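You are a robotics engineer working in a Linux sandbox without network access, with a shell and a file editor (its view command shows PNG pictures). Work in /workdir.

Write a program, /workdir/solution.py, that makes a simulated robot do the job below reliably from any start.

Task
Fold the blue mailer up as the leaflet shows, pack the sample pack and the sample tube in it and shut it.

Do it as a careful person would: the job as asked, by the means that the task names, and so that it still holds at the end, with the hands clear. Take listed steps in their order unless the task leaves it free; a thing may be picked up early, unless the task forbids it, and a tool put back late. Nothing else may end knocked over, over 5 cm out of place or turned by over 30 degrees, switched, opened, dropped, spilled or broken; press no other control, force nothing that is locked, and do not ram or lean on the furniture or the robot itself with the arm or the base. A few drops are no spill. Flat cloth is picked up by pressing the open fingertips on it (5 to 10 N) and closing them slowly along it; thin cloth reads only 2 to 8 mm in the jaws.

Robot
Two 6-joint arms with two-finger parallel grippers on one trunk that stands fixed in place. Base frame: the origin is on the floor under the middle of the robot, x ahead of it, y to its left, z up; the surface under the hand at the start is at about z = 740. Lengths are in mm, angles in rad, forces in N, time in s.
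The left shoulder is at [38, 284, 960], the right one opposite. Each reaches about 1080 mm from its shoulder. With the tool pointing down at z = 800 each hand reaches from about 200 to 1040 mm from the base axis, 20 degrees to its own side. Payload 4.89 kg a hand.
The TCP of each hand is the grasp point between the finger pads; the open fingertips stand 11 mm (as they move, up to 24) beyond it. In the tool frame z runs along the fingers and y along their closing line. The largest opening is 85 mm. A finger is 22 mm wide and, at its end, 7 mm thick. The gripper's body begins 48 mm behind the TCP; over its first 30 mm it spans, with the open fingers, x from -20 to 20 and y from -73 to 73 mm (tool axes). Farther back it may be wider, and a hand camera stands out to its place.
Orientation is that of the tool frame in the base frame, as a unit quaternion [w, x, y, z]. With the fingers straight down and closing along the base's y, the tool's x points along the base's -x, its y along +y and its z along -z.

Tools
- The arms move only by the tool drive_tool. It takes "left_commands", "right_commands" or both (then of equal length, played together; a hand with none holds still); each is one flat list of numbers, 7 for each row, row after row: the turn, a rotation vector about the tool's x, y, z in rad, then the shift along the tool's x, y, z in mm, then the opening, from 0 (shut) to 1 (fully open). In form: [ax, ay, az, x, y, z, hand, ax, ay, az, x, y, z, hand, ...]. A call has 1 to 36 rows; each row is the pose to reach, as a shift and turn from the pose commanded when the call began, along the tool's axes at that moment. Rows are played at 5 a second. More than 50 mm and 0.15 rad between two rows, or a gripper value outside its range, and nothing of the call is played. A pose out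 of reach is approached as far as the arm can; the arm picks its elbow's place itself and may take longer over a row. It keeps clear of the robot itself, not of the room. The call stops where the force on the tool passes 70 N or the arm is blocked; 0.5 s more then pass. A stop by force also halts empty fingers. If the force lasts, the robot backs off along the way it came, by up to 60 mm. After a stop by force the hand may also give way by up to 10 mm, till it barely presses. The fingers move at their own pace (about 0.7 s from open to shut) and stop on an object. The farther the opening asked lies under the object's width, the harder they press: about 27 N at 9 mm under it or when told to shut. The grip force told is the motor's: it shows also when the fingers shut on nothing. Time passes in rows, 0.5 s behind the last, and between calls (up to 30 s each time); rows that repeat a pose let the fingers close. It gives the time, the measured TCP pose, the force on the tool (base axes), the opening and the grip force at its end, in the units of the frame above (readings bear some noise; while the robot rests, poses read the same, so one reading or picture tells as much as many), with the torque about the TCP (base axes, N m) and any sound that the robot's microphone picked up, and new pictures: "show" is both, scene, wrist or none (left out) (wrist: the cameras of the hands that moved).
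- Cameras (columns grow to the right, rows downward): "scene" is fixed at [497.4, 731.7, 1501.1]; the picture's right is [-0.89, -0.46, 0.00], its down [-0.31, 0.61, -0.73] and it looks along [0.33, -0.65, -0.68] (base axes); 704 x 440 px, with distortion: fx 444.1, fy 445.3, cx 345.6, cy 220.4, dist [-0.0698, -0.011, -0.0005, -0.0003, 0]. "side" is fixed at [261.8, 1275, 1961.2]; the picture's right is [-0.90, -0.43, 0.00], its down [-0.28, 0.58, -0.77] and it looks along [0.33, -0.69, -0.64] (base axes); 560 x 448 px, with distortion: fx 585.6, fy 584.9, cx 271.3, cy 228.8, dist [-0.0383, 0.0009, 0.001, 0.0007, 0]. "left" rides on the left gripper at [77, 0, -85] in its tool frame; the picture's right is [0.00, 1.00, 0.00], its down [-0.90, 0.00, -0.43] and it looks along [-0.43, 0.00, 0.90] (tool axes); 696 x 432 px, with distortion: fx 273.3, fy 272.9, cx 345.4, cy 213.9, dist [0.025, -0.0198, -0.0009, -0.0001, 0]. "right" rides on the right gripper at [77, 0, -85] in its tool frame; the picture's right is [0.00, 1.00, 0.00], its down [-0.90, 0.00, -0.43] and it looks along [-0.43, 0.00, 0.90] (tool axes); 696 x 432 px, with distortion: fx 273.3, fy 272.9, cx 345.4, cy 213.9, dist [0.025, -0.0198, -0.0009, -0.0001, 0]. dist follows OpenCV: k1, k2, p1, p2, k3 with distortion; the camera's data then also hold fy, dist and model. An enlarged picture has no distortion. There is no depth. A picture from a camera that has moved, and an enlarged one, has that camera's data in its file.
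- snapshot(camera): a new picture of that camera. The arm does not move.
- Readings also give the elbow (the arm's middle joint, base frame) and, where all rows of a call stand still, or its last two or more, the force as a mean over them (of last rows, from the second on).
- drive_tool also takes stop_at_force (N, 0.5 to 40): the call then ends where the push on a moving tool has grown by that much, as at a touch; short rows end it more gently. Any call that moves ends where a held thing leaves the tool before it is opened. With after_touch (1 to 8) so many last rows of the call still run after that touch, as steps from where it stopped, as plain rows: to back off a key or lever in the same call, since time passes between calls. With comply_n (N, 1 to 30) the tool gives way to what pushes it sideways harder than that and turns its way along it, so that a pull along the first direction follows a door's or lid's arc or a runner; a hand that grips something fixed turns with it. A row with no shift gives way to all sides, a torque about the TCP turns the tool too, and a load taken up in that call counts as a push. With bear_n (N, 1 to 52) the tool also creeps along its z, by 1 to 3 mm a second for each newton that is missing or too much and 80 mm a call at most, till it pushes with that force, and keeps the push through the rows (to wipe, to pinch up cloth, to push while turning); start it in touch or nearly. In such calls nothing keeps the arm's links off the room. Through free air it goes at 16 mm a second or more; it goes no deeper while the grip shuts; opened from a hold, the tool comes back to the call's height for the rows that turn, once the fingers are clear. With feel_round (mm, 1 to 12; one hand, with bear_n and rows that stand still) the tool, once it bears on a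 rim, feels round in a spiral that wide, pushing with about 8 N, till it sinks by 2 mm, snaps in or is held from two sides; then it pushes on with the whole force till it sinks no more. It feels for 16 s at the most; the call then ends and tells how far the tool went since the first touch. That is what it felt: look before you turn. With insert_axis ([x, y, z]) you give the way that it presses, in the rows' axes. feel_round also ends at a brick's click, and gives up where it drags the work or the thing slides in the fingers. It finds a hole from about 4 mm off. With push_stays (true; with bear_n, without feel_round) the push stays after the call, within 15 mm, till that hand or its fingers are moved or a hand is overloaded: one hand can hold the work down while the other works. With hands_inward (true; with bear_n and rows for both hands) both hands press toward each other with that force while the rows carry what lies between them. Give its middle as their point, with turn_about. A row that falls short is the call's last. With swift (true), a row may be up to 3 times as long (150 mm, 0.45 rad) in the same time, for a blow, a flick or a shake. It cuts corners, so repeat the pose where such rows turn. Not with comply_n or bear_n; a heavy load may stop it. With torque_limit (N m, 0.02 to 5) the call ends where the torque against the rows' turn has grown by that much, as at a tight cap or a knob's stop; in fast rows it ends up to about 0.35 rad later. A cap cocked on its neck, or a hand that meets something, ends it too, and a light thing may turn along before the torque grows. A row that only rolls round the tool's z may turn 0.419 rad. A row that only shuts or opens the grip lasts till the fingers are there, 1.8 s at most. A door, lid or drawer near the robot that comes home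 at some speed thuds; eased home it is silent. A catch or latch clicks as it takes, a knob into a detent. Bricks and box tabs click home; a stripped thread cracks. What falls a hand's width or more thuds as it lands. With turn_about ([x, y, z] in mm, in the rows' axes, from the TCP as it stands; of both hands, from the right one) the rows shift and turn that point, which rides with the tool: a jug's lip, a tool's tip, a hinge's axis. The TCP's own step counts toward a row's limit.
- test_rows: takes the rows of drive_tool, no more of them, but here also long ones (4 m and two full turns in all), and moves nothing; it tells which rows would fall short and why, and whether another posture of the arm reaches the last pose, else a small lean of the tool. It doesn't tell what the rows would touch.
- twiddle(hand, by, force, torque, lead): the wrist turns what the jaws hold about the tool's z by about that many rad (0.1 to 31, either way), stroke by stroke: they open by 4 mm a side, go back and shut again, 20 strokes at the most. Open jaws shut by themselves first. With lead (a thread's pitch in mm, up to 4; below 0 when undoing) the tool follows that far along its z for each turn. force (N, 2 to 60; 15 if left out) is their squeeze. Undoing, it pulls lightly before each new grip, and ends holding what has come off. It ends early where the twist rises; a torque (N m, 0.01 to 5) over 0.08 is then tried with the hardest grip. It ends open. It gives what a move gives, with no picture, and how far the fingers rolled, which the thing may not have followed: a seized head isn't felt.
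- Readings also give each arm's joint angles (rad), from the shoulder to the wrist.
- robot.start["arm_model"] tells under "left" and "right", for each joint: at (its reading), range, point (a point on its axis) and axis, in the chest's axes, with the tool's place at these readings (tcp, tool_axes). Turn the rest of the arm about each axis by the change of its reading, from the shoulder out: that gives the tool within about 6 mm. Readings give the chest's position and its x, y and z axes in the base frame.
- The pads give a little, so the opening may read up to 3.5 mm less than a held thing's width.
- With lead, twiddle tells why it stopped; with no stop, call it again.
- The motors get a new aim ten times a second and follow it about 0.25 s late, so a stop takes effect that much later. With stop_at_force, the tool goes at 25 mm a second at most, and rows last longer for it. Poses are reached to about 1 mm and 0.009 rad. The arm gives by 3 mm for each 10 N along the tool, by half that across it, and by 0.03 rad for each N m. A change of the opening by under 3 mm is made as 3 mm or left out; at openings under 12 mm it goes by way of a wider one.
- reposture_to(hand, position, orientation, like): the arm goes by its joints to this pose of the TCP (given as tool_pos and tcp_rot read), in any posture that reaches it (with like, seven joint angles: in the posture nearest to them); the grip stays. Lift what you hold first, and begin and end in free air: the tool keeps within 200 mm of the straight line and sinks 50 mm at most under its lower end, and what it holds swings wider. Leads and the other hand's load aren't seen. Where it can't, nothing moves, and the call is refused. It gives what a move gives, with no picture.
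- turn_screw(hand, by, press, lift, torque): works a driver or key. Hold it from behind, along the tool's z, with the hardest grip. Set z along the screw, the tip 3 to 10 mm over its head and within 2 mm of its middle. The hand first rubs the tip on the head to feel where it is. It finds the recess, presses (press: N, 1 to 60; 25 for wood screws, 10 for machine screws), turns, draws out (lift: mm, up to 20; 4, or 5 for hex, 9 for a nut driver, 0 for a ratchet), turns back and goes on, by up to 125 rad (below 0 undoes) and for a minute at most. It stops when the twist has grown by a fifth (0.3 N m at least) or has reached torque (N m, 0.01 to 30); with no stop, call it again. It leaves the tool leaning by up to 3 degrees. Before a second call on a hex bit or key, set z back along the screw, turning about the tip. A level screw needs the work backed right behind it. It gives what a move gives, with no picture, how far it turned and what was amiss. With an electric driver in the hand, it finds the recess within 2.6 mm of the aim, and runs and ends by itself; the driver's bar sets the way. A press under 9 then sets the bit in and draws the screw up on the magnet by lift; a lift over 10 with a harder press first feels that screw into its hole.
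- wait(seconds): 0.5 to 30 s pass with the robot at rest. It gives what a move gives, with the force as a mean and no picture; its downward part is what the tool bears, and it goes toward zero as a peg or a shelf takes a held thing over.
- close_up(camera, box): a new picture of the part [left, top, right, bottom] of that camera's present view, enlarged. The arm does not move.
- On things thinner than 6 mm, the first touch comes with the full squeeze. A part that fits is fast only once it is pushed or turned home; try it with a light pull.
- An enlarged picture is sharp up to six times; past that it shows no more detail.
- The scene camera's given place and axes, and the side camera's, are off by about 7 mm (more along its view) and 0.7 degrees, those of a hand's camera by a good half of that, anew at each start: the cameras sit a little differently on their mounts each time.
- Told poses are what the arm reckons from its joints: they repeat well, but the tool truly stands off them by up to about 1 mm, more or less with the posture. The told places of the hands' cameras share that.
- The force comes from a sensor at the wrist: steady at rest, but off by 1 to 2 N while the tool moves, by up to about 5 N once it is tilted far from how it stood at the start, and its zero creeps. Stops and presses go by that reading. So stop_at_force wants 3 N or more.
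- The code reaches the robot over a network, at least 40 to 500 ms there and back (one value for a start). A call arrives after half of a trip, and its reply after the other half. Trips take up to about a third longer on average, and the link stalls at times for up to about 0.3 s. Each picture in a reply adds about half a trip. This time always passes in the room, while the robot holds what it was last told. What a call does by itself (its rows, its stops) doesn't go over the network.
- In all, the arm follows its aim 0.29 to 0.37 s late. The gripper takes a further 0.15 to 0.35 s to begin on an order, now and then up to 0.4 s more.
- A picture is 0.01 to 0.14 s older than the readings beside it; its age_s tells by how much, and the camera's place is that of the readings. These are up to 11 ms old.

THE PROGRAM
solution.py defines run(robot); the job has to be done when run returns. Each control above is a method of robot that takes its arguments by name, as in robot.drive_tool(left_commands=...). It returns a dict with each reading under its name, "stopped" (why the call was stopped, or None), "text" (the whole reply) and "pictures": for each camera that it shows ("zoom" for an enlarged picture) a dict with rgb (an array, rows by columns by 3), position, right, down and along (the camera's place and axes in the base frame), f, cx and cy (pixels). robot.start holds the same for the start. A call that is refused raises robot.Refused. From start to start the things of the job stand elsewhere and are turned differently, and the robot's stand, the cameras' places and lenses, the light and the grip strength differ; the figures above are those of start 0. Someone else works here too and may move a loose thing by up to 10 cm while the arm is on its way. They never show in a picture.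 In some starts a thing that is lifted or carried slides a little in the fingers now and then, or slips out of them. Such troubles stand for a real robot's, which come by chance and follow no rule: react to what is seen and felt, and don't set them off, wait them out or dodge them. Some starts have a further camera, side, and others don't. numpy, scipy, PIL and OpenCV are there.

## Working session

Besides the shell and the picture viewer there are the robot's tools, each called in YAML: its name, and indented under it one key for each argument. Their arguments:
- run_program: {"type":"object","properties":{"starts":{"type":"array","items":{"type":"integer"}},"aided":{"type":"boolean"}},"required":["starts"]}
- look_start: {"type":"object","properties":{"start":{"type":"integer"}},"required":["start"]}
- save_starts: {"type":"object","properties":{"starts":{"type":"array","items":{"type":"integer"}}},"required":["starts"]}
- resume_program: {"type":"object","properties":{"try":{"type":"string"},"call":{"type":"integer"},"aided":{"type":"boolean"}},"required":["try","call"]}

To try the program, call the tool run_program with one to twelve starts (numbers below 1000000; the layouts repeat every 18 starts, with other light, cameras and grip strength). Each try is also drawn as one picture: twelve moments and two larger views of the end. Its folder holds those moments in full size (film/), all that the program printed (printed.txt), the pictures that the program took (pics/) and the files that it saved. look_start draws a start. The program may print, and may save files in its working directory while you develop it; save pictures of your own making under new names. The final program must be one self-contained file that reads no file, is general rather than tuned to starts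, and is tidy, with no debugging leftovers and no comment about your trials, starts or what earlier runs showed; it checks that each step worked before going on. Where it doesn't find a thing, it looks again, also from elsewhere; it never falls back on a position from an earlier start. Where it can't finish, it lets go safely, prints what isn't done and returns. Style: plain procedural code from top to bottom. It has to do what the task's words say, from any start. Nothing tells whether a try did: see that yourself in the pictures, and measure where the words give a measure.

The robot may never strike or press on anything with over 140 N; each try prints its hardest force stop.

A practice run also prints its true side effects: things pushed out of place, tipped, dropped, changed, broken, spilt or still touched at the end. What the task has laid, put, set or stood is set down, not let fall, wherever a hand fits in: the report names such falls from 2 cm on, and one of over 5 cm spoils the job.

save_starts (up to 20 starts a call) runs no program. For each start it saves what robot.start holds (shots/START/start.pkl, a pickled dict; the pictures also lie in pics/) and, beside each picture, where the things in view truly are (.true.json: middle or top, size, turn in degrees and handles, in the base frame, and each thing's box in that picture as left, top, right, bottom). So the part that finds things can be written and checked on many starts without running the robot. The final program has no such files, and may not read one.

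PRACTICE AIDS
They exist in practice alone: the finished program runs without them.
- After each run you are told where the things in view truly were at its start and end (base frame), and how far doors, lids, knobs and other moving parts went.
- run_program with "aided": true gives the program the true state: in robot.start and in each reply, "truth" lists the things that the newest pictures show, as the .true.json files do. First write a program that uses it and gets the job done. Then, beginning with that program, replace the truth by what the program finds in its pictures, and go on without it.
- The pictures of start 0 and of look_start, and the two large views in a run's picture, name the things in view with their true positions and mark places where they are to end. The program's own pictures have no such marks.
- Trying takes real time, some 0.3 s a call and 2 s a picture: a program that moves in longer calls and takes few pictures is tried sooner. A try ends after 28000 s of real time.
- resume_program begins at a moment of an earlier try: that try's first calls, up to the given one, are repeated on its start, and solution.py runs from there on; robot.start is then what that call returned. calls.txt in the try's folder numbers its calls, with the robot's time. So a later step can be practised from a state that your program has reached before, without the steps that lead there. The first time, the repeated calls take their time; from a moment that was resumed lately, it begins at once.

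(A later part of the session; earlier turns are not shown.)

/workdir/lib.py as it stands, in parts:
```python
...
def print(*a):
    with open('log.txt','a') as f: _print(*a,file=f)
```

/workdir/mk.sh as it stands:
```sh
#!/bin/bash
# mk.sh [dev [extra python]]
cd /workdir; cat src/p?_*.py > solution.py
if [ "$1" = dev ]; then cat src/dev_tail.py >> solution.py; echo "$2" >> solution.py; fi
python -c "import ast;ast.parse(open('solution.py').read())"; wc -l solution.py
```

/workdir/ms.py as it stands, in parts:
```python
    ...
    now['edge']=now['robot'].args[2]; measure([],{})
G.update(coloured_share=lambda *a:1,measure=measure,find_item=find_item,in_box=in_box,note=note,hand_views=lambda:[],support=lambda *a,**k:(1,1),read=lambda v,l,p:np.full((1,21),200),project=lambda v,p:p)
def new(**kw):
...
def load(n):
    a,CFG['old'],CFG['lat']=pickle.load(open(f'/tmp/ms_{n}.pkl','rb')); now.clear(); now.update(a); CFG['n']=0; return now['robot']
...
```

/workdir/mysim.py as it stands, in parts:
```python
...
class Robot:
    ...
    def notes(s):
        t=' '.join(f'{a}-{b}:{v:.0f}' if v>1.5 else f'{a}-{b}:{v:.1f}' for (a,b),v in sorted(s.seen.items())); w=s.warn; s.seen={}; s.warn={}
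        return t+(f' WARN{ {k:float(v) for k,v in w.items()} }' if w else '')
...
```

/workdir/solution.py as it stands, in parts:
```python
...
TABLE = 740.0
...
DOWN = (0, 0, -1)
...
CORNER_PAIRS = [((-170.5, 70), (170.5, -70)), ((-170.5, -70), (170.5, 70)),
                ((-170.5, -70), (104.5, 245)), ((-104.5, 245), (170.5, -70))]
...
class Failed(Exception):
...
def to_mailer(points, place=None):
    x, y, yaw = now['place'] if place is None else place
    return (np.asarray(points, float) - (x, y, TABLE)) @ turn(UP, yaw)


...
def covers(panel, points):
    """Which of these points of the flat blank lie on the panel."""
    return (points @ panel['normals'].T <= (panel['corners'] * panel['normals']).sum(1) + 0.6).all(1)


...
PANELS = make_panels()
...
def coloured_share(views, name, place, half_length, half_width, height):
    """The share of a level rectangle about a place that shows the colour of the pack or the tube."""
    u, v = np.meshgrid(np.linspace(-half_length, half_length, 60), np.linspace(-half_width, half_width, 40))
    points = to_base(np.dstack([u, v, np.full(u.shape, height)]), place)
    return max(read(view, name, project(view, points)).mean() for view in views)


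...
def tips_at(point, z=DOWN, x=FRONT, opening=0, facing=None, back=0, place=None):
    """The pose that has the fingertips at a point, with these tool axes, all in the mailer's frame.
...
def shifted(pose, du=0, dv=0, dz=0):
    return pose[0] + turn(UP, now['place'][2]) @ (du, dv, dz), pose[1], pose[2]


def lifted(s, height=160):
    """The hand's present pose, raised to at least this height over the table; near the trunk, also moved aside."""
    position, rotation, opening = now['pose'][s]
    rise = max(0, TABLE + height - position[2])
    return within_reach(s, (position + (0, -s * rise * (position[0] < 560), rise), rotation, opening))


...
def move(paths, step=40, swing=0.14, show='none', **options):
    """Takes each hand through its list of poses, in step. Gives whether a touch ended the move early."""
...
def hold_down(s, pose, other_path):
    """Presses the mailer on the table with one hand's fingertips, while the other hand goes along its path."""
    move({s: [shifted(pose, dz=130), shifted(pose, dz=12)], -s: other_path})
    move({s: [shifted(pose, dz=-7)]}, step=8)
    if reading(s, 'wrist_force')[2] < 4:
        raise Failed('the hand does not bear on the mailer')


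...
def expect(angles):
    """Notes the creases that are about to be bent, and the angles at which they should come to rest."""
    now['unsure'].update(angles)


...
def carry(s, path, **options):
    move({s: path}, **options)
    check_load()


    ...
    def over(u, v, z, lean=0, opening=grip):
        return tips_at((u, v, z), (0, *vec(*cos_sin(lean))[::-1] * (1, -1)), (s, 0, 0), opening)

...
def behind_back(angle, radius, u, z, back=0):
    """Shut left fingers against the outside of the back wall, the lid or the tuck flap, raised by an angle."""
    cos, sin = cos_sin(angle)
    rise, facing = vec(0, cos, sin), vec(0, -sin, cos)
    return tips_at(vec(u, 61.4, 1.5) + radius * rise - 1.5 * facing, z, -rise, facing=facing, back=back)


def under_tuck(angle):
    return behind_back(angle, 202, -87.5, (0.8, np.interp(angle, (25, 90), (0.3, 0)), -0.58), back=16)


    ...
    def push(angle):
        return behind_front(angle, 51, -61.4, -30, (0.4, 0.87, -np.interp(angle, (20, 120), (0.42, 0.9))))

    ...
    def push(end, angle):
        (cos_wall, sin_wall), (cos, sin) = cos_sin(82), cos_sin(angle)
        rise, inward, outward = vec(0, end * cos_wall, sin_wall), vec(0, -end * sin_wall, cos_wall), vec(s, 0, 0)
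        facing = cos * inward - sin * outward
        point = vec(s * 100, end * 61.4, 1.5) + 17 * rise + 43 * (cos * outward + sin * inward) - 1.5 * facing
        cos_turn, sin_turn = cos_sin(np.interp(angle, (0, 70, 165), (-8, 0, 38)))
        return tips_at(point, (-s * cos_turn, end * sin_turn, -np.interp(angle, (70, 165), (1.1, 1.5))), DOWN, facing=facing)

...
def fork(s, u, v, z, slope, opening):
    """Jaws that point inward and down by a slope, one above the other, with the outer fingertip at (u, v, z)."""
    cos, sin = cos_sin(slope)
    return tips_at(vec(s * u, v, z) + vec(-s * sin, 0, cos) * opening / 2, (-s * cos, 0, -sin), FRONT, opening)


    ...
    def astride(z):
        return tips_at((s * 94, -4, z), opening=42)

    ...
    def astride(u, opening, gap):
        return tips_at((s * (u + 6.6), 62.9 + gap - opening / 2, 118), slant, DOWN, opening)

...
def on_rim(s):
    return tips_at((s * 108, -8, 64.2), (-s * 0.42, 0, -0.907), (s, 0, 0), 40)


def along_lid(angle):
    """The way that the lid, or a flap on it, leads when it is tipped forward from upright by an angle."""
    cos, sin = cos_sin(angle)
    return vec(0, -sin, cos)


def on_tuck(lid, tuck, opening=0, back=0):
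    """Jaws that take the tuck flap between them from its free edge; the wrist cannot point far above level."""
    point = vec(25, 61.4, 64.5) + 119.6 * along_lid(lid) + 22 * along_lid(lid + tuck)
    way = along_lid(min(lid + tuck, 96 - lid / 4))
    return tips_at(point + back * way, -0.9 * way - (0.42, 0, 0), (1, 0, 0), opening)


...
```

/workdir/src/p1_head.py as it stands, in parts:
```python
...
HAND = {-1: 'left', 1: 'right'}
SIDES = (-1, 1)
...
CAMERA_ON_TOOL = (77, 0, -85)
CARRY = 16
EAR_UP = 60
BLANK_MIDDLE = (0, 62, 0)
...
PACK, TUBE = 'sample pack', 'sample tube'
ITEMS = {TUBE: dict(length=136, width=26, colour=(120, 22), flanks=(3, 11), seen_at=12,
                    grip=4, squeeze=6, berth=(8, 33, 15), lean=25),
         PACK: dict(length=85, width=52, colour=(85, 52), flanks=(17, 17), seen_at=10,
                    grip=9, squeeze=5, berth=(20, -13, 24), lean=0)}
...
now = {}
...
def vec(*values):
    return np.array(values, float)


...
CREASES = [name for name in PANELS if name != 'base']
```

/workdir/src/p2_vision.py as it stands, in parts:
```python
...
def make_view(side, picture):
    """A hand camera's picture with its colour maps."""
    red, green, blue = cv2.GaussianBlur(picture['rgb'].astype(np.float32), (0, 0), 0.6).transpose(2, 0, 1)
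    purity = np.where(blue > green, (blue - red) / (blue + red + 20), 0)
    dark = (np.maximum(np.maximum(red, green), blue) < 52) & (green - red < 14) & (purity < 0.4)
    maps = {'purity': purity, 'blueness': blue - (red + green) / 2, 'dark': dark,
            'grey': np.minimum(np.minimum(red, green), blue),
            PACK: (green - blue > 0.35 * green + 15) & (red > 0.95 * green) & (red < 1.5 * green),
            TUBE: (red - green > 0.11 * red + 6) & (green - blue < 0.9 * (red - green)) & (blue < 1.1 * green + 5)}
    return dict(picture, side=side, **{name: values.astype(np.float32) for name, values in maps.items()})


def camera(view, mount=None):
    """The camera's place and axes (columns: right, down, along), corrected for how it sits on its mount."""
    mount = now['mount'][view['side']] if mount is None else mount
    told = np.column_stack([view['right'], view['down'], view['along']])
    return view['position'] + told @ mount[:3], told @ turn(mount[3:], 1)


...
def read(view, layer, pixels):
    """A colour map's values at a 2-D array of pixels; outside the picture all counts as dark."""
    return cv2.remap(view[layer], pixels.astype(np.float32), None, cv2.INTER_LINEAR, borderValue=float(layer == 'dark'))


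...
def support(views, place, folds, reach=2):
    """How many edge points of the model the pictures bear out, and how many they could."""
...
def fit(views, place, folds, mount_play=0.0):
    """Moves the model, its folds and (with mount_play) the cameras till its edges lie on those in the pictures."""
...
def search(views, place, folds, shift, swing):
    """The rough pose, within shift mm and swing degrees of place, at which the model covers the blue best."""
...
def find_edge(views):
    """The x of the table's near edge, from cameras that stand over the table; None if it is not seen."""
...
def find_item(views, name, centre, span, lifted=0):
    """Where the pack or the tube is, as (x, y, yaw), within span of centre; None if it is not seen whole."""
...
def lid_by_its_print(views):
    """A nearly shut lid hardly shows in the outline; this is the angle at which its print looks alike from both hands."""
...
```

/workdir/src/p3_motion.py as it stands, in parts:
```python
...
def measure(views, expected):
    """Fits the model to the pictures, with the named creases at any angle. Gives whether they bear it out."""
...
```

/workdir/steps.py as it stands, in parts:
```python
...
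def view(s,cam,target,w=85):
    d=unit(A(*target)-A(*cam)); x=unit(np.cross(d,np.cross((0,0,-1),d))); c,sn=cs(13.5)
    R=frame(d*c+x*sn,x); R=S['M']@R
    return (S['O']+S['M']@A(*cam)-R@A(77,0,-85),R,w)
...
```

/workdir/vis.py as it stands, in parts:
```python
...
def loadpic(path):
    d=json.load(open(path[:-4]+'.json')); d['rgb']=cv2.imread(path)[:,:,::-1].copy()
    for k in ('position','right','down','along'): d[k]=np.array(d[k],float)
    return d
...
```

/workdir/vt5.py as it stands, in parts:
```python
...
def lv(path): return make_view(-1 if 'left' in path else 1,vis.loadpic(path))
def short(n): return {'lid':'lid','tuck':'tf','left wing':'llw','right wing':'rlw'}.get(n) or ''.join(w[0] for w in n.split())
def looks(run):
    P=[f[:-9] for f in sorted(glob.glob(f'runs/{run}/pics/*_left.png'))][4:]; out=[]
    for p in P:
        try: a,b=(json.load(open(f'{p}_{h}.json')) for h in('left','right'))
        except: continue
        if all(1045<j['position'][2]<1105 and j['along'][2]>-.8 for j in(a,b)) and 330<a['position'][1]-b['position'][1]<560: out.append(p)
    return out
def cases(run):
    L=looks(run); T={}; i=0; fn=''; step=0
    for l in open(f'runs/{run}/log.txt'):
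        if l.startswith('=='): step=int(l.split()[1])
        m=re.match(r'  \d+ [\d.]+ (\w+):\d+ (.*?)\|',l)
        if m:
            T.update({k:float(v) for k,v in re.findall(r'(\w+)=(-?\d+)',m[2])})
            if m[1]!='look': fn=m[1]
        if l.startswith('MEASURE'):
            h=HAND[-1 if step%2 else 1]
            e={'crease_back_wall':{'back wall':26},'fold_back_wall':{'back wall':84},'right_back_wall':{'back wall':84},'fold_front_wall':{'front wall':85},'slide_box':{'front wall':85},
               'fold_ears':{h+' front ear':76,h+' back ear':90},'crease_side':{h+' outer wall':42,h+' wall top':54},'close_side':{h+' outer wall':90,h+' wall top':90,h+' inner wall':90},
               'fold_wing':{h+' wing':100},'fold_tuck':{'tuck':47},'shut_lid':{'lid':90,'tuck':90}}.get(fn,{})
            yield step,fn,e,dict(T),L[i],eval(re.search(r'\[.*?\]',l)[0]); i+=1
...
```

View /workdir/pics/s54.png

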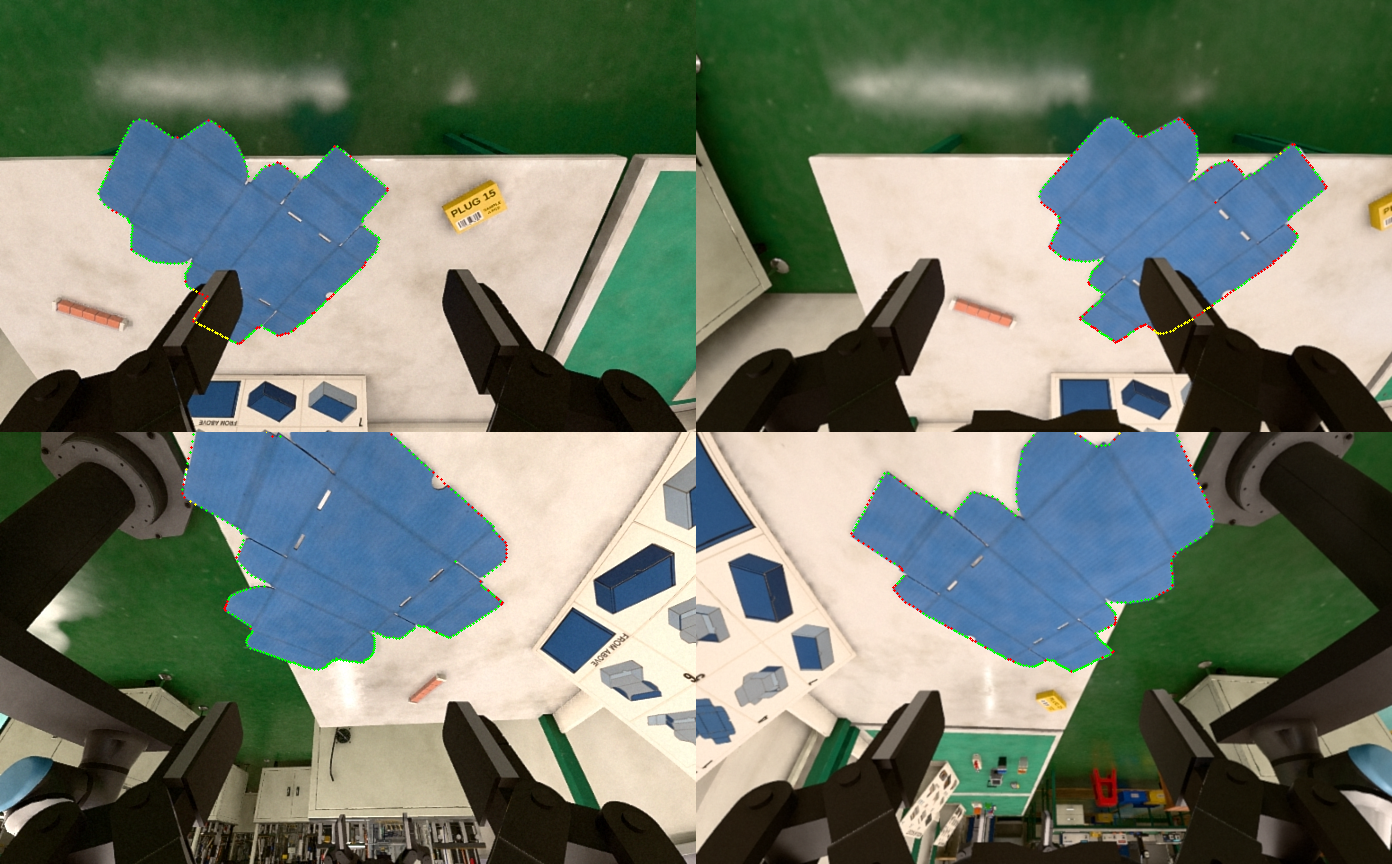

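```bash
cd /workdir && cat > vt8.py <<'E'
from vt5 import *
rows=[]
files=sorted(glob.glob('runs/03[145]_*/pics/001_*.png'))+sorted(glob.glob('runs/026_*/pics/001_*.png'))+sorted(glob.glob('shots/*/pics/*left.png'))+sorted(glob.glob('shots/*/pics/*right.png'))
for f in files:
    if not ('left' in f or 'right' in f): continue
    v=lv(f); rgb=v['rgb'].astype(float)
    m=cv2.erode((v['purity']>0.18).astype(np.uint8),np.ones((7,7)))>0
    g=v['grey']; t=g>np.percentile(g,90)
    if m.sum()<500: continue
    rows.append((np.median(v['purity'][m]),f.replace('/pics',''),np.median(rgb[m],0).astype(int),np.median(rgb[t],0).astype(int),np.median(v['blueness'][m])))
rows.sort(key=lambda r:r[0])
print(len(rows))
for r in rows[:14]+rows[len(rows)//2:len(rows)//2+2]+rows[-6:]: print('%.2f'%r[0],*r[1:])
E
python vt8.py
```

```text
104
0.31 runs/035_start54/001_right.png [ 86 126 173] [247 228 213] 66.78027
0.32 shots/17/000_left.png [ 67 100 138] [215 191 174] 54.70855
0.32 runs/035_start54/001_left.png [ 75 114 157] [233 215 198] 62.25491
0.33 shots/5/000_left.png [100 149 209] [241 231 222] 84.39405
0.33 runs/035_start60/001_left.png [ 69 106 149] [226 206 195] 60.895477
0.33 runs/035_start60/001_right.png [ 76 116 162] [244 227 214] 65.792015
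0.34 shots/5/000_right.png [104 158 221] [251 245 237] 89.67015
0.35 shots/9/000_left.png [ 80 122 175] [250 231 223] 74.135185
0.35 shots/6/000_left.png [ 75 119 168] [236 223 211] 70.8275
0.35 runs/035_start61/001_right.png [ 68 106 153] [217 205 199] 65.54635
0.35 shots/8/000_left.png [ 73 118 164] [233 222 207] 68.46347
0.35 shots/12/000_right.png [ 79 126 178] [236 227 216] 75.107025
0.36 runs/035_start57/001_right.png [ 76 119 172] [232 224 217] 73.46251
0.36 shots/17/000_right.png [ 73 117 166] [240 227 214] 70.24836
0.42 runs/034_start44/001_left.png [ 50  90 135] [178 180 179] 64.95619
0.42 runs/031_start45/001_left.png [ 53  97 142] [211 206 197] 66.93906
0.48 runs/031_start41/001_right.png [ 49  97 158] [195 194 205] 85.177505
0.48 runs/035_start55/001_left.png [ 42  89 140] [181 181 183] 73.98568
0.48 runs/031_start50/001_left.png [ 34  84 141] [173 180 194] 77.82101
0.49 runs/031_start39/001_left.png [ 45  97 152] [182 192 196] 80.93201
0.49 runs/034_start51/001_left.png [ 40  84 140] [185 181 189] 77.215775
0.51 runs/035_start59/001_right.png [ 46  99 163] [201 213 226] 90.29092
```

```bash
cd /workdir && nproc && cp src/p2_vision.py /tmp/p2_old.py && cat > vt9.py <<'E'
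"""regression: variant of make_view -> support ratios, angle errors, item errors"""
import os; os.environ['OMP_NUM_THREADS']='1'; os.environ['OPENBLAS_NUM_THREADS']='1'
from vt5 import *
import vt5
from multiprocessing import Pool
cv2.setNumThreads(1)
def one(run):
    out=[]
    P=[f[:-9] for f in sorted(glob.glob(f'runs/{run}/pics/*_left.png'))][1:4]
    now.update(folds=dict.fromkeys(CREASES,0.),play=dict.fromkeys(CREASES,0),mount={s:np.zeros(6) for s in SIDES})
    V=[lv(f'{p}_{h}.png') for p in P for h in('left','right')]
    place=fit(V[:2],search(V[:2],(780,0,0),now['folds'],252,180),now['folds'])[0]; a,b=support(V[:2],place,now['folds'],5); first=a/b
    for _ in range(2): place,_,now['mount']=fit(V,place,now['folds'],mount_play=1)
    a,b=support(V,place,now['folds']); sv=a/b; edge=find_edge(V[-2:]) or find_edge(V); mount=now['mount']
    rat=[];err=[];bad=[]
    if os.path.exists(f'states/{run}_1.pkl'):
      now.update(pickle.load(open(f'states/{run}_1.pkl','rb'))[1]); now['mount']=mount
      try:
       for step,fn,e,T,p,pl in cases(run):
        if step<4: now['place']=vec(*pl); continue
        if fn=='slide_box': now['place']=vec(*pl)
        if fn=='bend_by_tuck': e={'lid':-1,'tuck':47}
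        if step==18: now['folds']['tuck']=90
        V=[lv(f'{p}_{h}.png') for h in('left','right')]; ok=measure(V,e); a,b=support(V,now['place'],now['folds']); rat.append(a/b)
        if fn=='close_side':
            h=HAND[-1 if step%2 else 1]
            for n in ('outer wall','wall top','inner wall','front ear','back ear'): now['folds'][f'{h} {n}'],now['play'][f'{h} {n}']=90,0
            e=[h+' outer wall']
        if step==18: now['folds']['lid']=lid_by_its_print(V); e=['lid']
        for k in e:
            d=now['folds'][k]-T.get(short(k),0); err.append(abs(d))
            if abs(d)>7: bad.append(f'{short(k)}{d:+.0f}')
        if not ok: bad.append('NO@%d'%step)
      except IndexError: bad.append('idx')
    return f"{run} first {first:.2f} survey {sv:.2f} edge {edge or 0:.0f} min {min(rat+[1]):.2f} med {np.median(rat or [0]):.2f} err {np.mean(err or [0]):.1f} {' '.join(bad)}"
if __name__=='__main__':
    runs=[r[5:] for r in sorted(glob.glob(sys.argv[1] if len(sys.argv)>1 else 'runs/03[145]_*'))]
    with Pool(os.cpu_count()) as p: print('\n'.join(p.map(one,runs,1)))
E
time python vt9.py > /tmp/old.txt 2>&1; cat /tmp/old.txt
```

```text
2
031_start36 first 0.92 survey 0.97 edge 632 min 0.89 med 0.96 err 1.1 
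031_start37 first 0.88 survey 0.98 edge 583 min 0.89 med 0.96 err 1.1 
031_start38 first 0.97 survey 0.98 edge 630 min 0.84 med 0.93 err 1.9 
031_start39 first 0.98 survey 0.98 edge 581 min 0.90 med 0.95 err 1.4 
031_start40 first 0.86 survey 0.98 edge 582 min 0.87 med 0.94 err 1.3 
031_start41 first 0.84 survey 0.98 edge 580 min 0.90 med 0.95 err 1.5 
031_start42 first 0.88 survey 0.97 edge 581 min 0.89 med 0.95 err 1.2 
031_start44 first 0.89 survey 0.98 edge 581 min 1.00 med 0.00 err 0.0 
031_start45 first 0.97 survey 0.97 edge 581 min 0.85 med 0.94 err 3.5 lid+13 lid+13 lid+12 lid+12 lid+12
031_start48 first 0.95 survey 0.98 edge 633 min 0.88 med 0.95 err 1.6 
031_start50 first 0.97 survey 0.98 edge 581 min 0.89 med 0.96 err 1.2 
031_start53 first 0.81 survey 0.98 edge 581 min 0.88 med 0.94 err 1.4 
034_start43 first 0.80 survey 0.98 edge 582 min 0.89 med 0.95 err 1.4 
034_start44 first 0.89 survey 0.98 edge 581 min 0.90 med 0.94 err 1.5 
034_start46 first 0.96 survey 0.98 edge 581 min 0.89 med 0.95 err 1.4 
034_start47 first 0.86 survey 0.98 edge 581 min 0.89 med 0.94 err 1.5 
034_start49 first 0.95 survey 0.98 edge 581 min 0.89 med 0.95 err 1.0 
034_start51 first 0.87 survey 0.98 edge 583 min 0.88 med 0.95 err 0.9 
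034_start52 first 0.64 survey 0.96 edge 571 min 0.01 med 0.19 err 58.0 bw-30 bw-62 fw-85 NO@6 lfe-74 lbe-95 NO@7 rfe-75 rbe-95 NO@8 fw-85 NO@9 low-43 lwt-53 NO@9 row-44 rwt-54 NO@10 fw-85 NO@11 bw-62 NO@11 NO@11 NO@12 llw-99 NO@13 rlw-100 NO@14 NO@15 NO@16 tf-48 NO@17 lid-25 NO@18
034_start63 first 0.76 survey 0.97 edge 582 min 0.90 med 0.94 err 1.5 
035_start54 first 0.69 survey 0.74 edge 630 min 1.00 med 0.00 err 0.0 
035_start55 first 0.86 survey 0.98 edge 580 min 0.89 med 0.93 err 1.4 
035_start56 first 0.95 survey 0.98 edge 632 min 0.90 med 0.94 err 1.3 
035_start57 first 0.95 survey 0.97 edge 582 min 0.88 med 0.93 err 1.2 
035_start59 first 0.93 survey 0.97 edge 582 min 0.90 med 0.96 err 1.4 
035_start60 first 0.78 survey 0.87 edge 580 min 0.80 med 0.93 err 1.1 
035_start61 first 0.95 survey 0.97 edge 582 min 0.89 med 0.95 err 1.0 
035_start65 first 0.90 survey 0.97 edge 580 min 0.88 med 0.94 err 1.5 
real	8m46.638s
user	16m30.435s
sys	0m26.957s
```

```bash
cd /workdir && python - <<'E'
s=open('src/p2_vision.py').read()
old='''    """A hand camera's picture with its colour maps."""
    red, green, blue = cv2.GaussianBlur(picture['rgb'].astype(np.float32), (0, 0), 0.6).transpose(2, 0, 1)
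'''
new='''    """A hand camera's picture with its colour maps; its brightest part, the table top, sets the white balance."""
    rgb = cv2.GaussianBlur(picture['rgb'].astype(np.float32), (0, 0), 0.6)
    white = np.median(rgb[rgb.min(2) >= np.percentile(rgb.min(2), 85)], axis=0) + 1
    red, green, blue = (rgb * white.mean() / white).transpose(2, 0, 1)
'''
assert old in s
s=s.replace(old,new).replace('> 0.27','> BLUE')
open('src/p2_vision.py','w').write(s)
h=open('src/p1_head.py').read()
h=h.replace("CARRY = 16\n","BLUE = 0.25\nCARRY = 16\n")
open('src/p1_head.py','w').write(h)
E
grep -n "BLUE\|0\.27" src/p*.py | cut -c1-150; (time python vt9.py) > /tmp/new.txt 2>&1; cut -c1-110 /tmp/new.txt
```

```text
src/p1_head.py:22:BLUE = 0.25
src/p2_vision.py:92:    good = ((fall > 7) & (fall >= before) & (fall > after) & (purity[:, at - 5] > BLUE)
src/p2_vision.py:171:                is_blue = read(view, 'purity', pixels) > BLUE
src/p2_vision.py:206:        unseen = (read(view, 'purity', pixels) > BLUE) | (pixels < 0).any(2) | (pixels > view['rgb'].shape[1::-1]).any(2)
031_start36 first 0.94 survey 0.98 edge 632 min 0.88 med 0.96 err 1.2 
031_start37 first 0.89 survey 0.98 edge 583 min 0.90 med 0.96 err 1.2 
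031_start38 first 0.97 survey 0.98 edge 630 min 0.85 med 0.93 err 1.9 
031_start39 first 0.98 survey 0.98 edge 581 min 0.89 med 0.95 err 1.3 
031_start40 first 0.86 survey 0.98 edge 582 min 0.87 med 0.94 err 1.2 
031_start41 first 0.85 survey 0.98 edge 580 min 0.90 med 0.96 err 1.3 
031_start42 first 0.88 survey 0.97 edge 581 min 0.89 med 0.95 err 1.3 
031_start44 first 0.89 survey 0.98 edge 581 min 1.00 med 0.00 err 0.0 
031_start45 first 0.97 survey 0.98 edge 581 min 0.90 med 0.94 err 3.6 lid+13 lid+13 lid+12 lid+12 lid+12
031_start48 first 0.96 survey 0.98 edge 633 min 0.88 med 0.95 err 1.9 
031_start50 first 0.97 survey 0.98 edge 581 min 0.90 med 0.95 err 1.2 
031_start53 first 0.81 survey 0.98 edge 581 min 0.88 med 0.94 err 1.5 
034_start43 first 0.78 survey 0.98 edge 582 min 0.89 med 0.95 err 1.4 
034_start44 first 0.89 survey 0.98 edge 581 min 0.90 med 0.94 err 1.5 
034_start46 first 0.95 survey 0.98 edge 581 min 0.89 med 0.94 err 1.5 
034_start47 first 0.88 survey 0.98 edge 581 min 0.89 med 0.95 err 1.5 
034_start49 first 0.96 survey 0.98 edge 581 min 0.89 med 0.95 err 1.1 
034_start51 first 0.88 survey 0.98 edge 583 min 0.89 med 0.95 err 0.9 
034_start52 first 0.64 survey 0.97 edge 572 min 0.01 med 0.19 err 58.0 bw-30 bw-62 fw-85 NO@6 lfe-74 lbe-95 NO
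034_start63 first 0.75 survey 0.98 edge 582 min 0.90 med 0.94 err 1.5 
035_start54 first 0.93 survey 0.97 edge 630 min 1.00 med 0.00 err 0.0 
035_start55 first 0.86 survey 0.98 edge 581 min 0.90 med 0.93 err 1.3 
035_start56 first 0.95 survey 0.98 edge 633 min 0.91 med 0.94 err 1.3 
035_start57 first 0.96 survey 0.98 edge 583 min 0.89 med 0.93 err 1.2 
035_start59 first 0.93 survey 0.97 edge 582 min 0.91 med 0.96 err 1.3 
035_start60 first 0.88 survey 0.97 edge 580 min 0.87 med 0.94 err 1.3 
035_start61 first 0.97 survey 0.98 edge 582 min 0.90 med 0.95 err 1.0 
035_start65 first 0.90 survey 0.98 edge 580 min 0.89 med 0.94 err 1.4 

real	8m18.261s
user	15m39.280s
sys	0m26.413s
```

```bash
cd /workdir && cat > vt10.py <<'E'
import os; os.environ['OMP_NUM_THREADS']='1'; os.environ['OPENBLAS_NUM_THREADS']='1'
from vt5 import *
from multiprocessing import Pool
from collections import Counter
cv2.setNumThreads(1)
O=dict(G); exec(open('/tmp/p2_old.py').read().split('def camera')[0],O); old_view=O['make_view']
VAR={'old':None,'new':(1,1,1,1),'warm':(1.07,1,.92,1),'cool':(.93,1,1.08,1),'bright':(1.15,1.15,1.15,.92),'dim':(.78,.78,.78,1.08),'mag':(1.03,.95,1.03,1),'grn':(.97,1.05,.97,1)}
def mk(pic,side,k):
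    if k=='old': return old_view(side,pic)
    g=VAR[k]; return make_view(side,dict(pic,rgb=np.clip(255*(pic['rgb']/255.)**g[3]*g[:3],0,255).astype(np.uint8)))
def one(run):
    C=Counter(); notes=[]
    log=open(f'runs/{run}/log.txt').read()
    if not os.path.exists(f'states/{run}_1.pkl'): now['mount']={s:np.zeros(6) for s in SIDES}
    else: now.update(pickle.load(open(f'states/{run}_1.pkl','rb'))[1])
    spots={n:[] for n in ITEMS}
    for n,x,y,z,yaw in re.findall(r' (pack|tube)\[(-?\d+), (-?\d+), (\d+), (-?\d+)',log):
        if int(z)<752: spots['sample '+n].append(vec(int(x),int(y),int(yaw)))
    for f in sorted(glob.glob(f'runs/{run}/pics/*_left.png')+glob.glob(f'runs/{run}/pics/*_right.png')):
        side=-1 if 'left' in f else 1; other=f.replace('left','right') if side<0 else f.replace('right','left')
        single=not os.path.exists(other); n=int(os.path.basename(f)[:3])
        if not(single or 1<=n<=4): continue
        pic=vis.loadpic(f); name=PACK if side<0 else TUBE
        if not spots[name]: continue
        kind='hover' if single else 'far'
        if single and abs(abs(pic['position'][1])-215)<110 and pic['position'][2]<900 and abs(pic['right'][0])>.97: kind='carry'
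        c=pic['position'][:2] if single else spots[name][0]
        ref=None
        for k in VAR:
            r=find_item([mk(pic,side,k)],name,c,210,lifted=CARRY*(kind=='carry'))
            if k=='old': ref=r
            C[kind,name[7:],k,'found']+=r is not None
            if r is not None and ref is not None and np.linalg.norm((r-ref)[:2])>3: C[kind,name[7:],k,'off']+=1
            if k=='new' and (r is None)!=(ref is None): notes.append((run,os.path.basename(f),kind,r is not None))
        C[kind,name[7:],'n']+=1
    return C,notes
if __name__=='__main__':
    runs=[r[5:] for r in sorted(glob.glob('runs/03[145]_*'))]
    with Pool(2) as p: R=p.map(one,runs,1)
    C=sum((r[0] for r in R),Counter())
    for kind in('far','hover','carry'):
        for n in('pack','tube'): print(kind,n,C[kind,n,'n'],' '.join(f"{k}={C[kind,n,k,'found']}/{C[kind,n,k,'off']}" for k in VAR))
    print(sum((r[1] for r in R),[]))
E
time python vt10.py
```

```text
far pack 84 old=31/0 new=31/0 warm=31/0 cool=31/0 bright=31/0 dim=30/0 mag=31/0 grn=31/0
far tube 84 old=32/0 new=32/0 warm=32/0 cool=32/0 bright=32/0 dim=32/0 mag=32/0 grn=32/0
hover pack 74 old=74/0 new=74/0 warm=74/0 cool=74/0 bright=74/0 dim=74/0 mag=74/0 grn=74/0
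hover tube 87 old=84/0 new=84/0 warm=84/0 cool=84/0 bright=84/0 dim=84/0 mag=84/0 grn=84/0
carry pack 26 old=26/0 new=26/1 warm=26/1 cool=26/1 bright=26/3 dim=26/6 mag=26/0 grn=26/1
carry tube 30 old=21/0 new=25/4 warm=26/5 cool=26/4 bright=14/3 dim=26/5 mag=26/4 grn=24/4
[('031_start36', '220_right.png', 'carry', True), ('034_start46', '197_right.png', 'carry', True), ('035_start57', '205_right.png', 'carry', True), ('035_start61', '193_right.png', 'carry', True)]
real	1m40.870s
user	2m47.181s
sys	0m25.265s
```

```bash
cd /workdir
./mk.sh && (python -m pyflakes solution.py 2>&1 | head; awk 'length>124 {print FILENAME":"FNR": "length}' solution.py) && python - <<'E'
import ast,re
s=open('/workdir/solution.py').read(); t=ast.parse(s)
names=[n.name for n in t.body if isinstance(n,(ast.FunctionDef,ast.ClassDef))]+[x.id for n in t.body if isinstance(n,ast.Assign) for x in ast.walk(n.targets[0]) if isinstance(x,ast.Name)]
print([n for n in names if len(re.findall(r'\b'+n+r'\b',s))<2])
for f in ast.walk(t):
    if isinstance(f,ast.FunctionDef):
        st={x.id for x in ast.walk(f) if isinstance(x,ast.Name) and isinstance(x.ctx,ast.Store)}|{a.arg for a in f.args.args}
        ld={x.id for x in ast.walk(f) if isinstance(x,ast.Name) and isinstance(x.ctx,ast.Load)}
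        if st-ld-{'_'}: print(f.name,st-ld)
E
```

```text
1286 solution.py
python3.13: No module named pyflakes
solution.py:126: 126
solution.py:745: 126
solution.py:787: 130
solution.py:850: 125
solution.py:970: 139
solution.py:999: 125
solution.py:1009: 129
solution.py:1041: 125
solution.py:1194: 126
solution.py:1197: 127
['run']
back_off {'opening'}
```

```bash
cd /workdir && for n in 126 745 787 850 970 999 1009 1041 1194 1197; do sed -n "${n}p" solution.py; done; awk 'length>120' solution.py | wc -l; awk 'length>120 && length<=124 {print FNR": "$0}' solution.py
```

```text
        joined = [covers(other, beyond) for key, other in panels.items() if name == other['parent'] or key == panel['parent']]
    outline = np.concatenate([panel['rim'][::2, :2] for panel in PANELS.values()] + [np.reshape(CORNER_PAIRS, (-1, 2)) * 1.1])
    carry(s, [over(s * max(abs(to_mailer(now['pose'][s][0])[0]), 230), -10, low), over(s * 215, -30, low)], step=25, show='wrist')
    stages = ([(*track[0], height) for height in (150, 40, 14)] + [(*stage, height) for stage, height in zip(track, heights)]
    move({-1: [behind_back(144, 54, -45, steep), *over[::-1], *map(under_tuck, (110, 95, 80, 70)), shifted(under_tuck(70), -80)]}, step=30)
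        return tips_at(point, (-s * cos_turn, end * sin_turn, -np.interp(angle, (70, 165), (1.1, 1.5))), DOWN, facing=facing)
        move({s: [shifted(behind, s * 50, 0, 30), behind, *(push(end, angle) for angle in np.linspace(start, 163, 9))]}, step=25)
        hold_down(-s, holder, [fork(s, 260, -48, 130, 45, 36), fork(s, 260, -48, 50, 36, 36), fork(s, 260, -48, -2, 36, 36)])
    """With one finger on the lid and one on the tuck flap, tips the lid over and steers the flap in behind the front wall."""
        point = hinge + 119.6 * along_lid(lid) + 34 * along_lid(lid + tuck) + outside * (1.5 + 6.5 * max(0, closing @ outside))
22
354:         unseen = (read(view, 'purity', pixels) > BLUE) | (pixels < 0).any(2) | (pixels > view['rgb'].shape[1::-1]).any(2)
369:         mask = cv2.morphologyEx(cv2.morphologyEx(mask, cv2.MORPH_CLOSE, np.ones((9, 9))), cv2.MORPH_OPEN, np.ones((3, 3)))
381:             if abs(excess[0]) < 11 and -11 < excess[1] < (45 if lifted else 11) and 1.5 ** 2 * area > 0.4 * length * width:
394:     """A nearly shut lid hardly shows in the outline; this is the angle at which its print looks alike from both hands."""
493:         count = int(max(max(np.linalg.norm(leg[:3]) / swing, np.linalg.norm(leg[3:6]) / step) for leg in legs.values())) + 1
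678:     """Grips a thing and lifts it a little, following it if it has been moved. Gives the hand and where the thing lay."""
725:     """The nearest place on bare table, well within reach, that keeps clear of the taken points; None if there is none."""
767:     return coloured_share(now['views'], name, now['place'], 92, 56, 15) * 184 * 112 > 0.2 * np.prod(ITEMS[name]['colour'])
805:     """Whether the mailer lies squarely before the robot, with the middle of its base this far behind the table's edge."""
1144:     move({s: [astride(*stage) for stage in ((54, 26, 2), (58, 36, 4), (80, 44, 6), (110, 44, 6), (170, 44, 6))]}, step=25)
1170:     way_in = [shifted(on_tuck(lid, tuck, wide, 88), *detour), on_tuck(lid, tuck, wide, 88), on_tuck(lid, tuck, wide, 58)]
1210:         # A lid that hangs half shut would sink under the finger before the flap has turned in, so it is bent back first.
```

```bash
cd /workdir && cat > /tmp/ed.py <<'E'
import glob
F={f:open(f).read() for f in sorted(glob.glob('src/p?_*.py'))}
def rep(a,b):
    hits=[f for f in F if a in F[f]]
    assert len(hits)==1 and F[hits[0]].count(a)==1,(a,hits)
    F[hits[0]]=F[hits[0]].replace(a,b)
rep("""        joined = [covers(other, beyond) for key, other in panels.items() if name == other['parent'] or key == panel['parent']]
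""","""        joined = [covers(other, beyond) for key, other in panels.items()
                  if name == other['parent'] or key == panel['parent']]
""")
rep("""    outline = np.concatenate([panel['rim'][::2, :2] for panel in PANELS.values()] + [np.reshape(CORNER_PAIRS, (-1, 2)) * 1.1])
""","""    notches = np.reshape(CORNER_PAIRS, (-1, 2)) * 1.1
    outline = np.concatenate([panel['rim'][::2, :2] for panel in PANELS.values()] + [notches])
""")
rep("""    carry(s, [over(s * max(abs(to_mailer(now['pose'][s][0])[0]), 230), -10, low), over(s * 215, -30, low)], step=25, show='wrist')
""","""    beside = max(abs(to_mailer(now['pose'][s][0])[0]), 230)
    carry(s, [over(s * beside, -10, low), over(s * 215, -30, low)], step=25, show='wrist')
""")
rep("""    stages = ([(*track[0], height) for height in (150, 40, 14)] + [(*stage, height) for stage, height in zip(track, heights)]
              + [(places[-1], 0, 6), (places[-1], 5, 40)])
""","""    stages = [(*track[0], height) for height in (150, 40, 14)]
    stages += [(*stage, height) for stage, height in zip(track, heights)]
    stages += [(places[-1], 0, 6), (places[-1], 5, 40)]
""")
rep("""    move({-1: [behind_back(144, 54, -45, steep), *over[::-1], *map(under_tuck, (110, 95, 80, 70)), shifted(under_tuck(70), -80)]}, step=30)
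""","""    eased = [behind_back(144, 54, -45, steep), *over[::-1], *map(under_tuck, (110, 95, 80, 70))]
    move({-1: [*eased, shifted(eased[-1], -80)]}, step=30)
""")
rep("""        return tips_at(point, (-s * cos_turn, end * sin_turn, -np.interp(angle, (70, 165), (1.1, 1.5))), DOWN, facing=facing)
""","""        slant = (-s * cos_turn, end * sin_turn, -np.interp(angle, (70, 165), (1.1, 1.5)))
        return tips_at(point, slant, DOWN, facing=facing)
""")
rep("""        move({s: [shifted(behind, s * 50, 0, 30), behind, *(push(end, angle) for angle in np.linspace(start, 163, 9))]}, step=25)
""","""        sweep = [push(end, angle) for angle in np.linspace(start, 163, 9)]
        move({s: [shifted(behind, s * 50, 0, 30), behind, *sweep]}, step=25)
""")
rep("""        hold_down(-s, holder, [fork(s, 260, -48, 130, 45, 36), fork(s, 260, -48, 50, 36, 36), fork(s, 260, -48, -2, 36, 36)])
""","""        hold_down(-s, holder, [fork(s, 260, -48, z, slope, 36) for z, slope in ((130, 45), (50, 36), (-2, 36))])
""")
rep('''"""With one finger on the lid and one on the tuck flap, tips the lid over and steers the flap in behind the front wall."""''',
    '''"""With a finger each on lid and tuck flap, tips the lid over and steers the flap in behind the front wall."""''')
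rep("""        point = hinge + 119.6 * along_lid(lid) + 34 * along_lid(lid + tuck) + outside * (1.5 + 6.5 * max(0, closing @ outside))
""","""        point = hinge + 119.6 * along_lid(lid) + 34 * along_lid(lid + tuck)
        point += outside * (1.5 + 6.5 * max(0, closing @ outside))
""")
rep("""        unseen = (read(view, 'purity', pixels) > BLUE) | (pixels < 0).any(2) | (pixels > view['rgb'].shape[1::-1]).any(2)
""","""        outside = (pixels < 0).any(2) | (pixels > view['rgb'].shape[1::-1]).any(2)
        unseen = outside | (read(view, 'purity', pixels) > BLUE)
""")
rep("""        mask = cv2.morphologyEx(cv2.morphologyEx(mask, cv2.MORPH_CLOSE, np.ones((9, 9))), cv2.MORPH_OPEN, np.ones((3, 3)))
""","""        mask = cv2.morphologyEx(mask, cv2.MORPH_CLOSE, np.ones((9, 9)))
        mask = cv2.morphologyEx(mask, cv2.MORPH_OPEN, np.ones((3, 3)))
""")
rep("""            if abs(excess[0]) < 11 and -11 < excess[1] < (45 if lifted else 11) and 1.5 ** 2 * area > 0.4 * length * width:
""","""            sized = abs(excess[0]) < 11 and -11 < excess[1] < (45 if lifted else 11)
            if sized and 1.5 ** 2 * area > 0.4 * length * width:
""")
rep('''"""A nearly shut lid hardly shows in the outline; this is the angle at which its print looks alike from both hands."""''',
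    '''"""The angle at which the lid's print looks alike from both hands; a nearly shut lid hardly shows in outline."""''')
rep("""        count = int(max(max(np.linalg.norm(leg[:3]) / swing, np.linalg.norm(leg[3:6]) / step) for leg in legs.values())) + 1
""","""        count = 1 + int(max(max(np.linalg.norm(leg[:3]) / swing, np.linalg.norm(leg[3:6]) / step)
                            for leg in legs.values()))
""")
rep('''"""Grips a thing and lifts it a little, following it if it has been moved. Gives the hand and where the thing lay."""''',
    '''"""Grips a thing and lifts it a little, following it if it has been moved. Gives the hand and where it lay."""''')
rep('''"""The nearest place on bare table, well within reach, that keeps clear of the taken points; None if there is none."""''',
    '''"""The nearest place on bare table, well within reach, that keeps clear of the taken points, or None."""''')
rep("""    return coloured_share(now['views'], name, now['place'], 92, 56, 15) * 184 * 112 > 0.2 * np.prod(ITEMS[name]['colour'])
""","""    area = coloured_share(now['views'], name, now['place'], 92, 56, 15) * 184 * 112
    return area > 0.2 * np.prod(ITEMS[name]['colour'])
""")
rep('''"""Whether the mailer lies squarely before the robot, with the middle of its base this far behind the table's edge."""''',
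    '''"""Whether the mailer lies squarely before the robot, the middle of its base this far behind the table's edge."""''')
rep("""    move({s: [astride(*stage) for stage in ((54, 26, 2), (58, 36, 4), (80, 44, 6), (110, 44, 6), (170, 44, 6))]}, step=25)
""","""    way_out = ((54, 26, 2), (58, 36, 4), (80, 44, 6), (110, 44, 6), (170, 44, 6))
    move({s: [astride(*stage) for stage in way_out]}, step=25)
""")
rep("""    way_in = [shifted(on_tuck(lid, tuck, wide, 88), *detour), on_tuck(lid, tuck, wide, 88), on_tuck(lid, tuck, wide, 58)]
    expect({'lid': rest[0], 'tuck': rest[1] - 5})
    hold_down(-1, on_rim(-1), way_in)
""","""    before = on_tuck(lid, tuck, wide, 88)
    expect({'lid': rest[0], 'tuck': rest[1] - 5})
    hold_down(-1, on_rim(-1), [shifted(before, *detour), before, on_tuck(lid, tuck, wide, 58)])
""")
rep("""        # A lid that hangs half shut would sink under the finger before the flap has turned in, so it is bent back first.
""","""        # A lid that hangs half shut would sink under the finger before the flap has turned in; it is bent back first.
""")
rep("""        position, rotation, opening = now['pose'][s]
        if position[2] < TABLE + 260:""","""        position, rotation, _ = now['pose'][s]
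        if position[2] < TABLE + 260:""")
for f in F: open(f,'w').write(F[f])
E
python /tmp/ed.py && ./mk.sh && awk 'length>120 {print FNR": "$0}' solution.py
sed -i "s/^G.update(coloured_share/G['lid_by_its_print']=lambda v: now['folds']['lid']\nG.update(coloured_share/" ms.py; cat m4.py; (timeout 560 python m4.py 16 2>&1 | tail -8)
```

```text
1300 solution.py
from ms import *
import sys
k=int(sys.argv[1]); layout(k)
try: steps(0,19,f'L{k}_')
except Failed as e: print('FAILED',e)
== 15 pack the tube
348.5 look: [716, 0] -90 rlw=90 | Rapad-tube:18 Rbpad-tube:18 base-tube:0.2 lbe-lwt:0.2 lfe-lwt:0.4 rbe-rwt:0.2 rfe-rwt:0.4
== 16 pack the pack
373.3 look: [716, 0] -90  | Lapad-pack:15 Lbpad-pack:15 base-pack:0.3 base-tube:0.2 lbe-lwt:0.2 lfe-lwt:0.4 rbe-rwt:0.2 rfe-rwt:0.4
== 17 fold the tuck flap
388.2 look: [716, 0] -90 tf=44 | Lapad-lwt:10 Lbpad-lwt:10 Rapad-tf:12 Rbpad-tf:15 base-pack:0.3 base-tube:0.2 lbe-liw:0.2 lbe-low:3 lbe-lwt:0.6 lfe-low:2 lfe-lwt:0.6 rbe-row:0.2 rbe-rwt:0.2 rfe-rwt:0.4
== 18 shut the lid
415.6 look: [716, -1] -90 bw=87 lid=94 tf=85 | Lapad-lwt:10 Lbpad-lwt:10 Rapad-tf:6 Rbpad-lid:7 base-pack:0.4 base-tf:3 base-tube:0.4 bw-lwt:1.0 bw-rwt:1.0 fw-tf:3 lbe-liw:0.3 lbe-low:4 lbe-lwt:2 lfe-liw:0.3 lfe-low:3 lfe-lwt:3 rbe-row:0.2 rbe-rwt:0.6 rfe-rwt:1.0
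```

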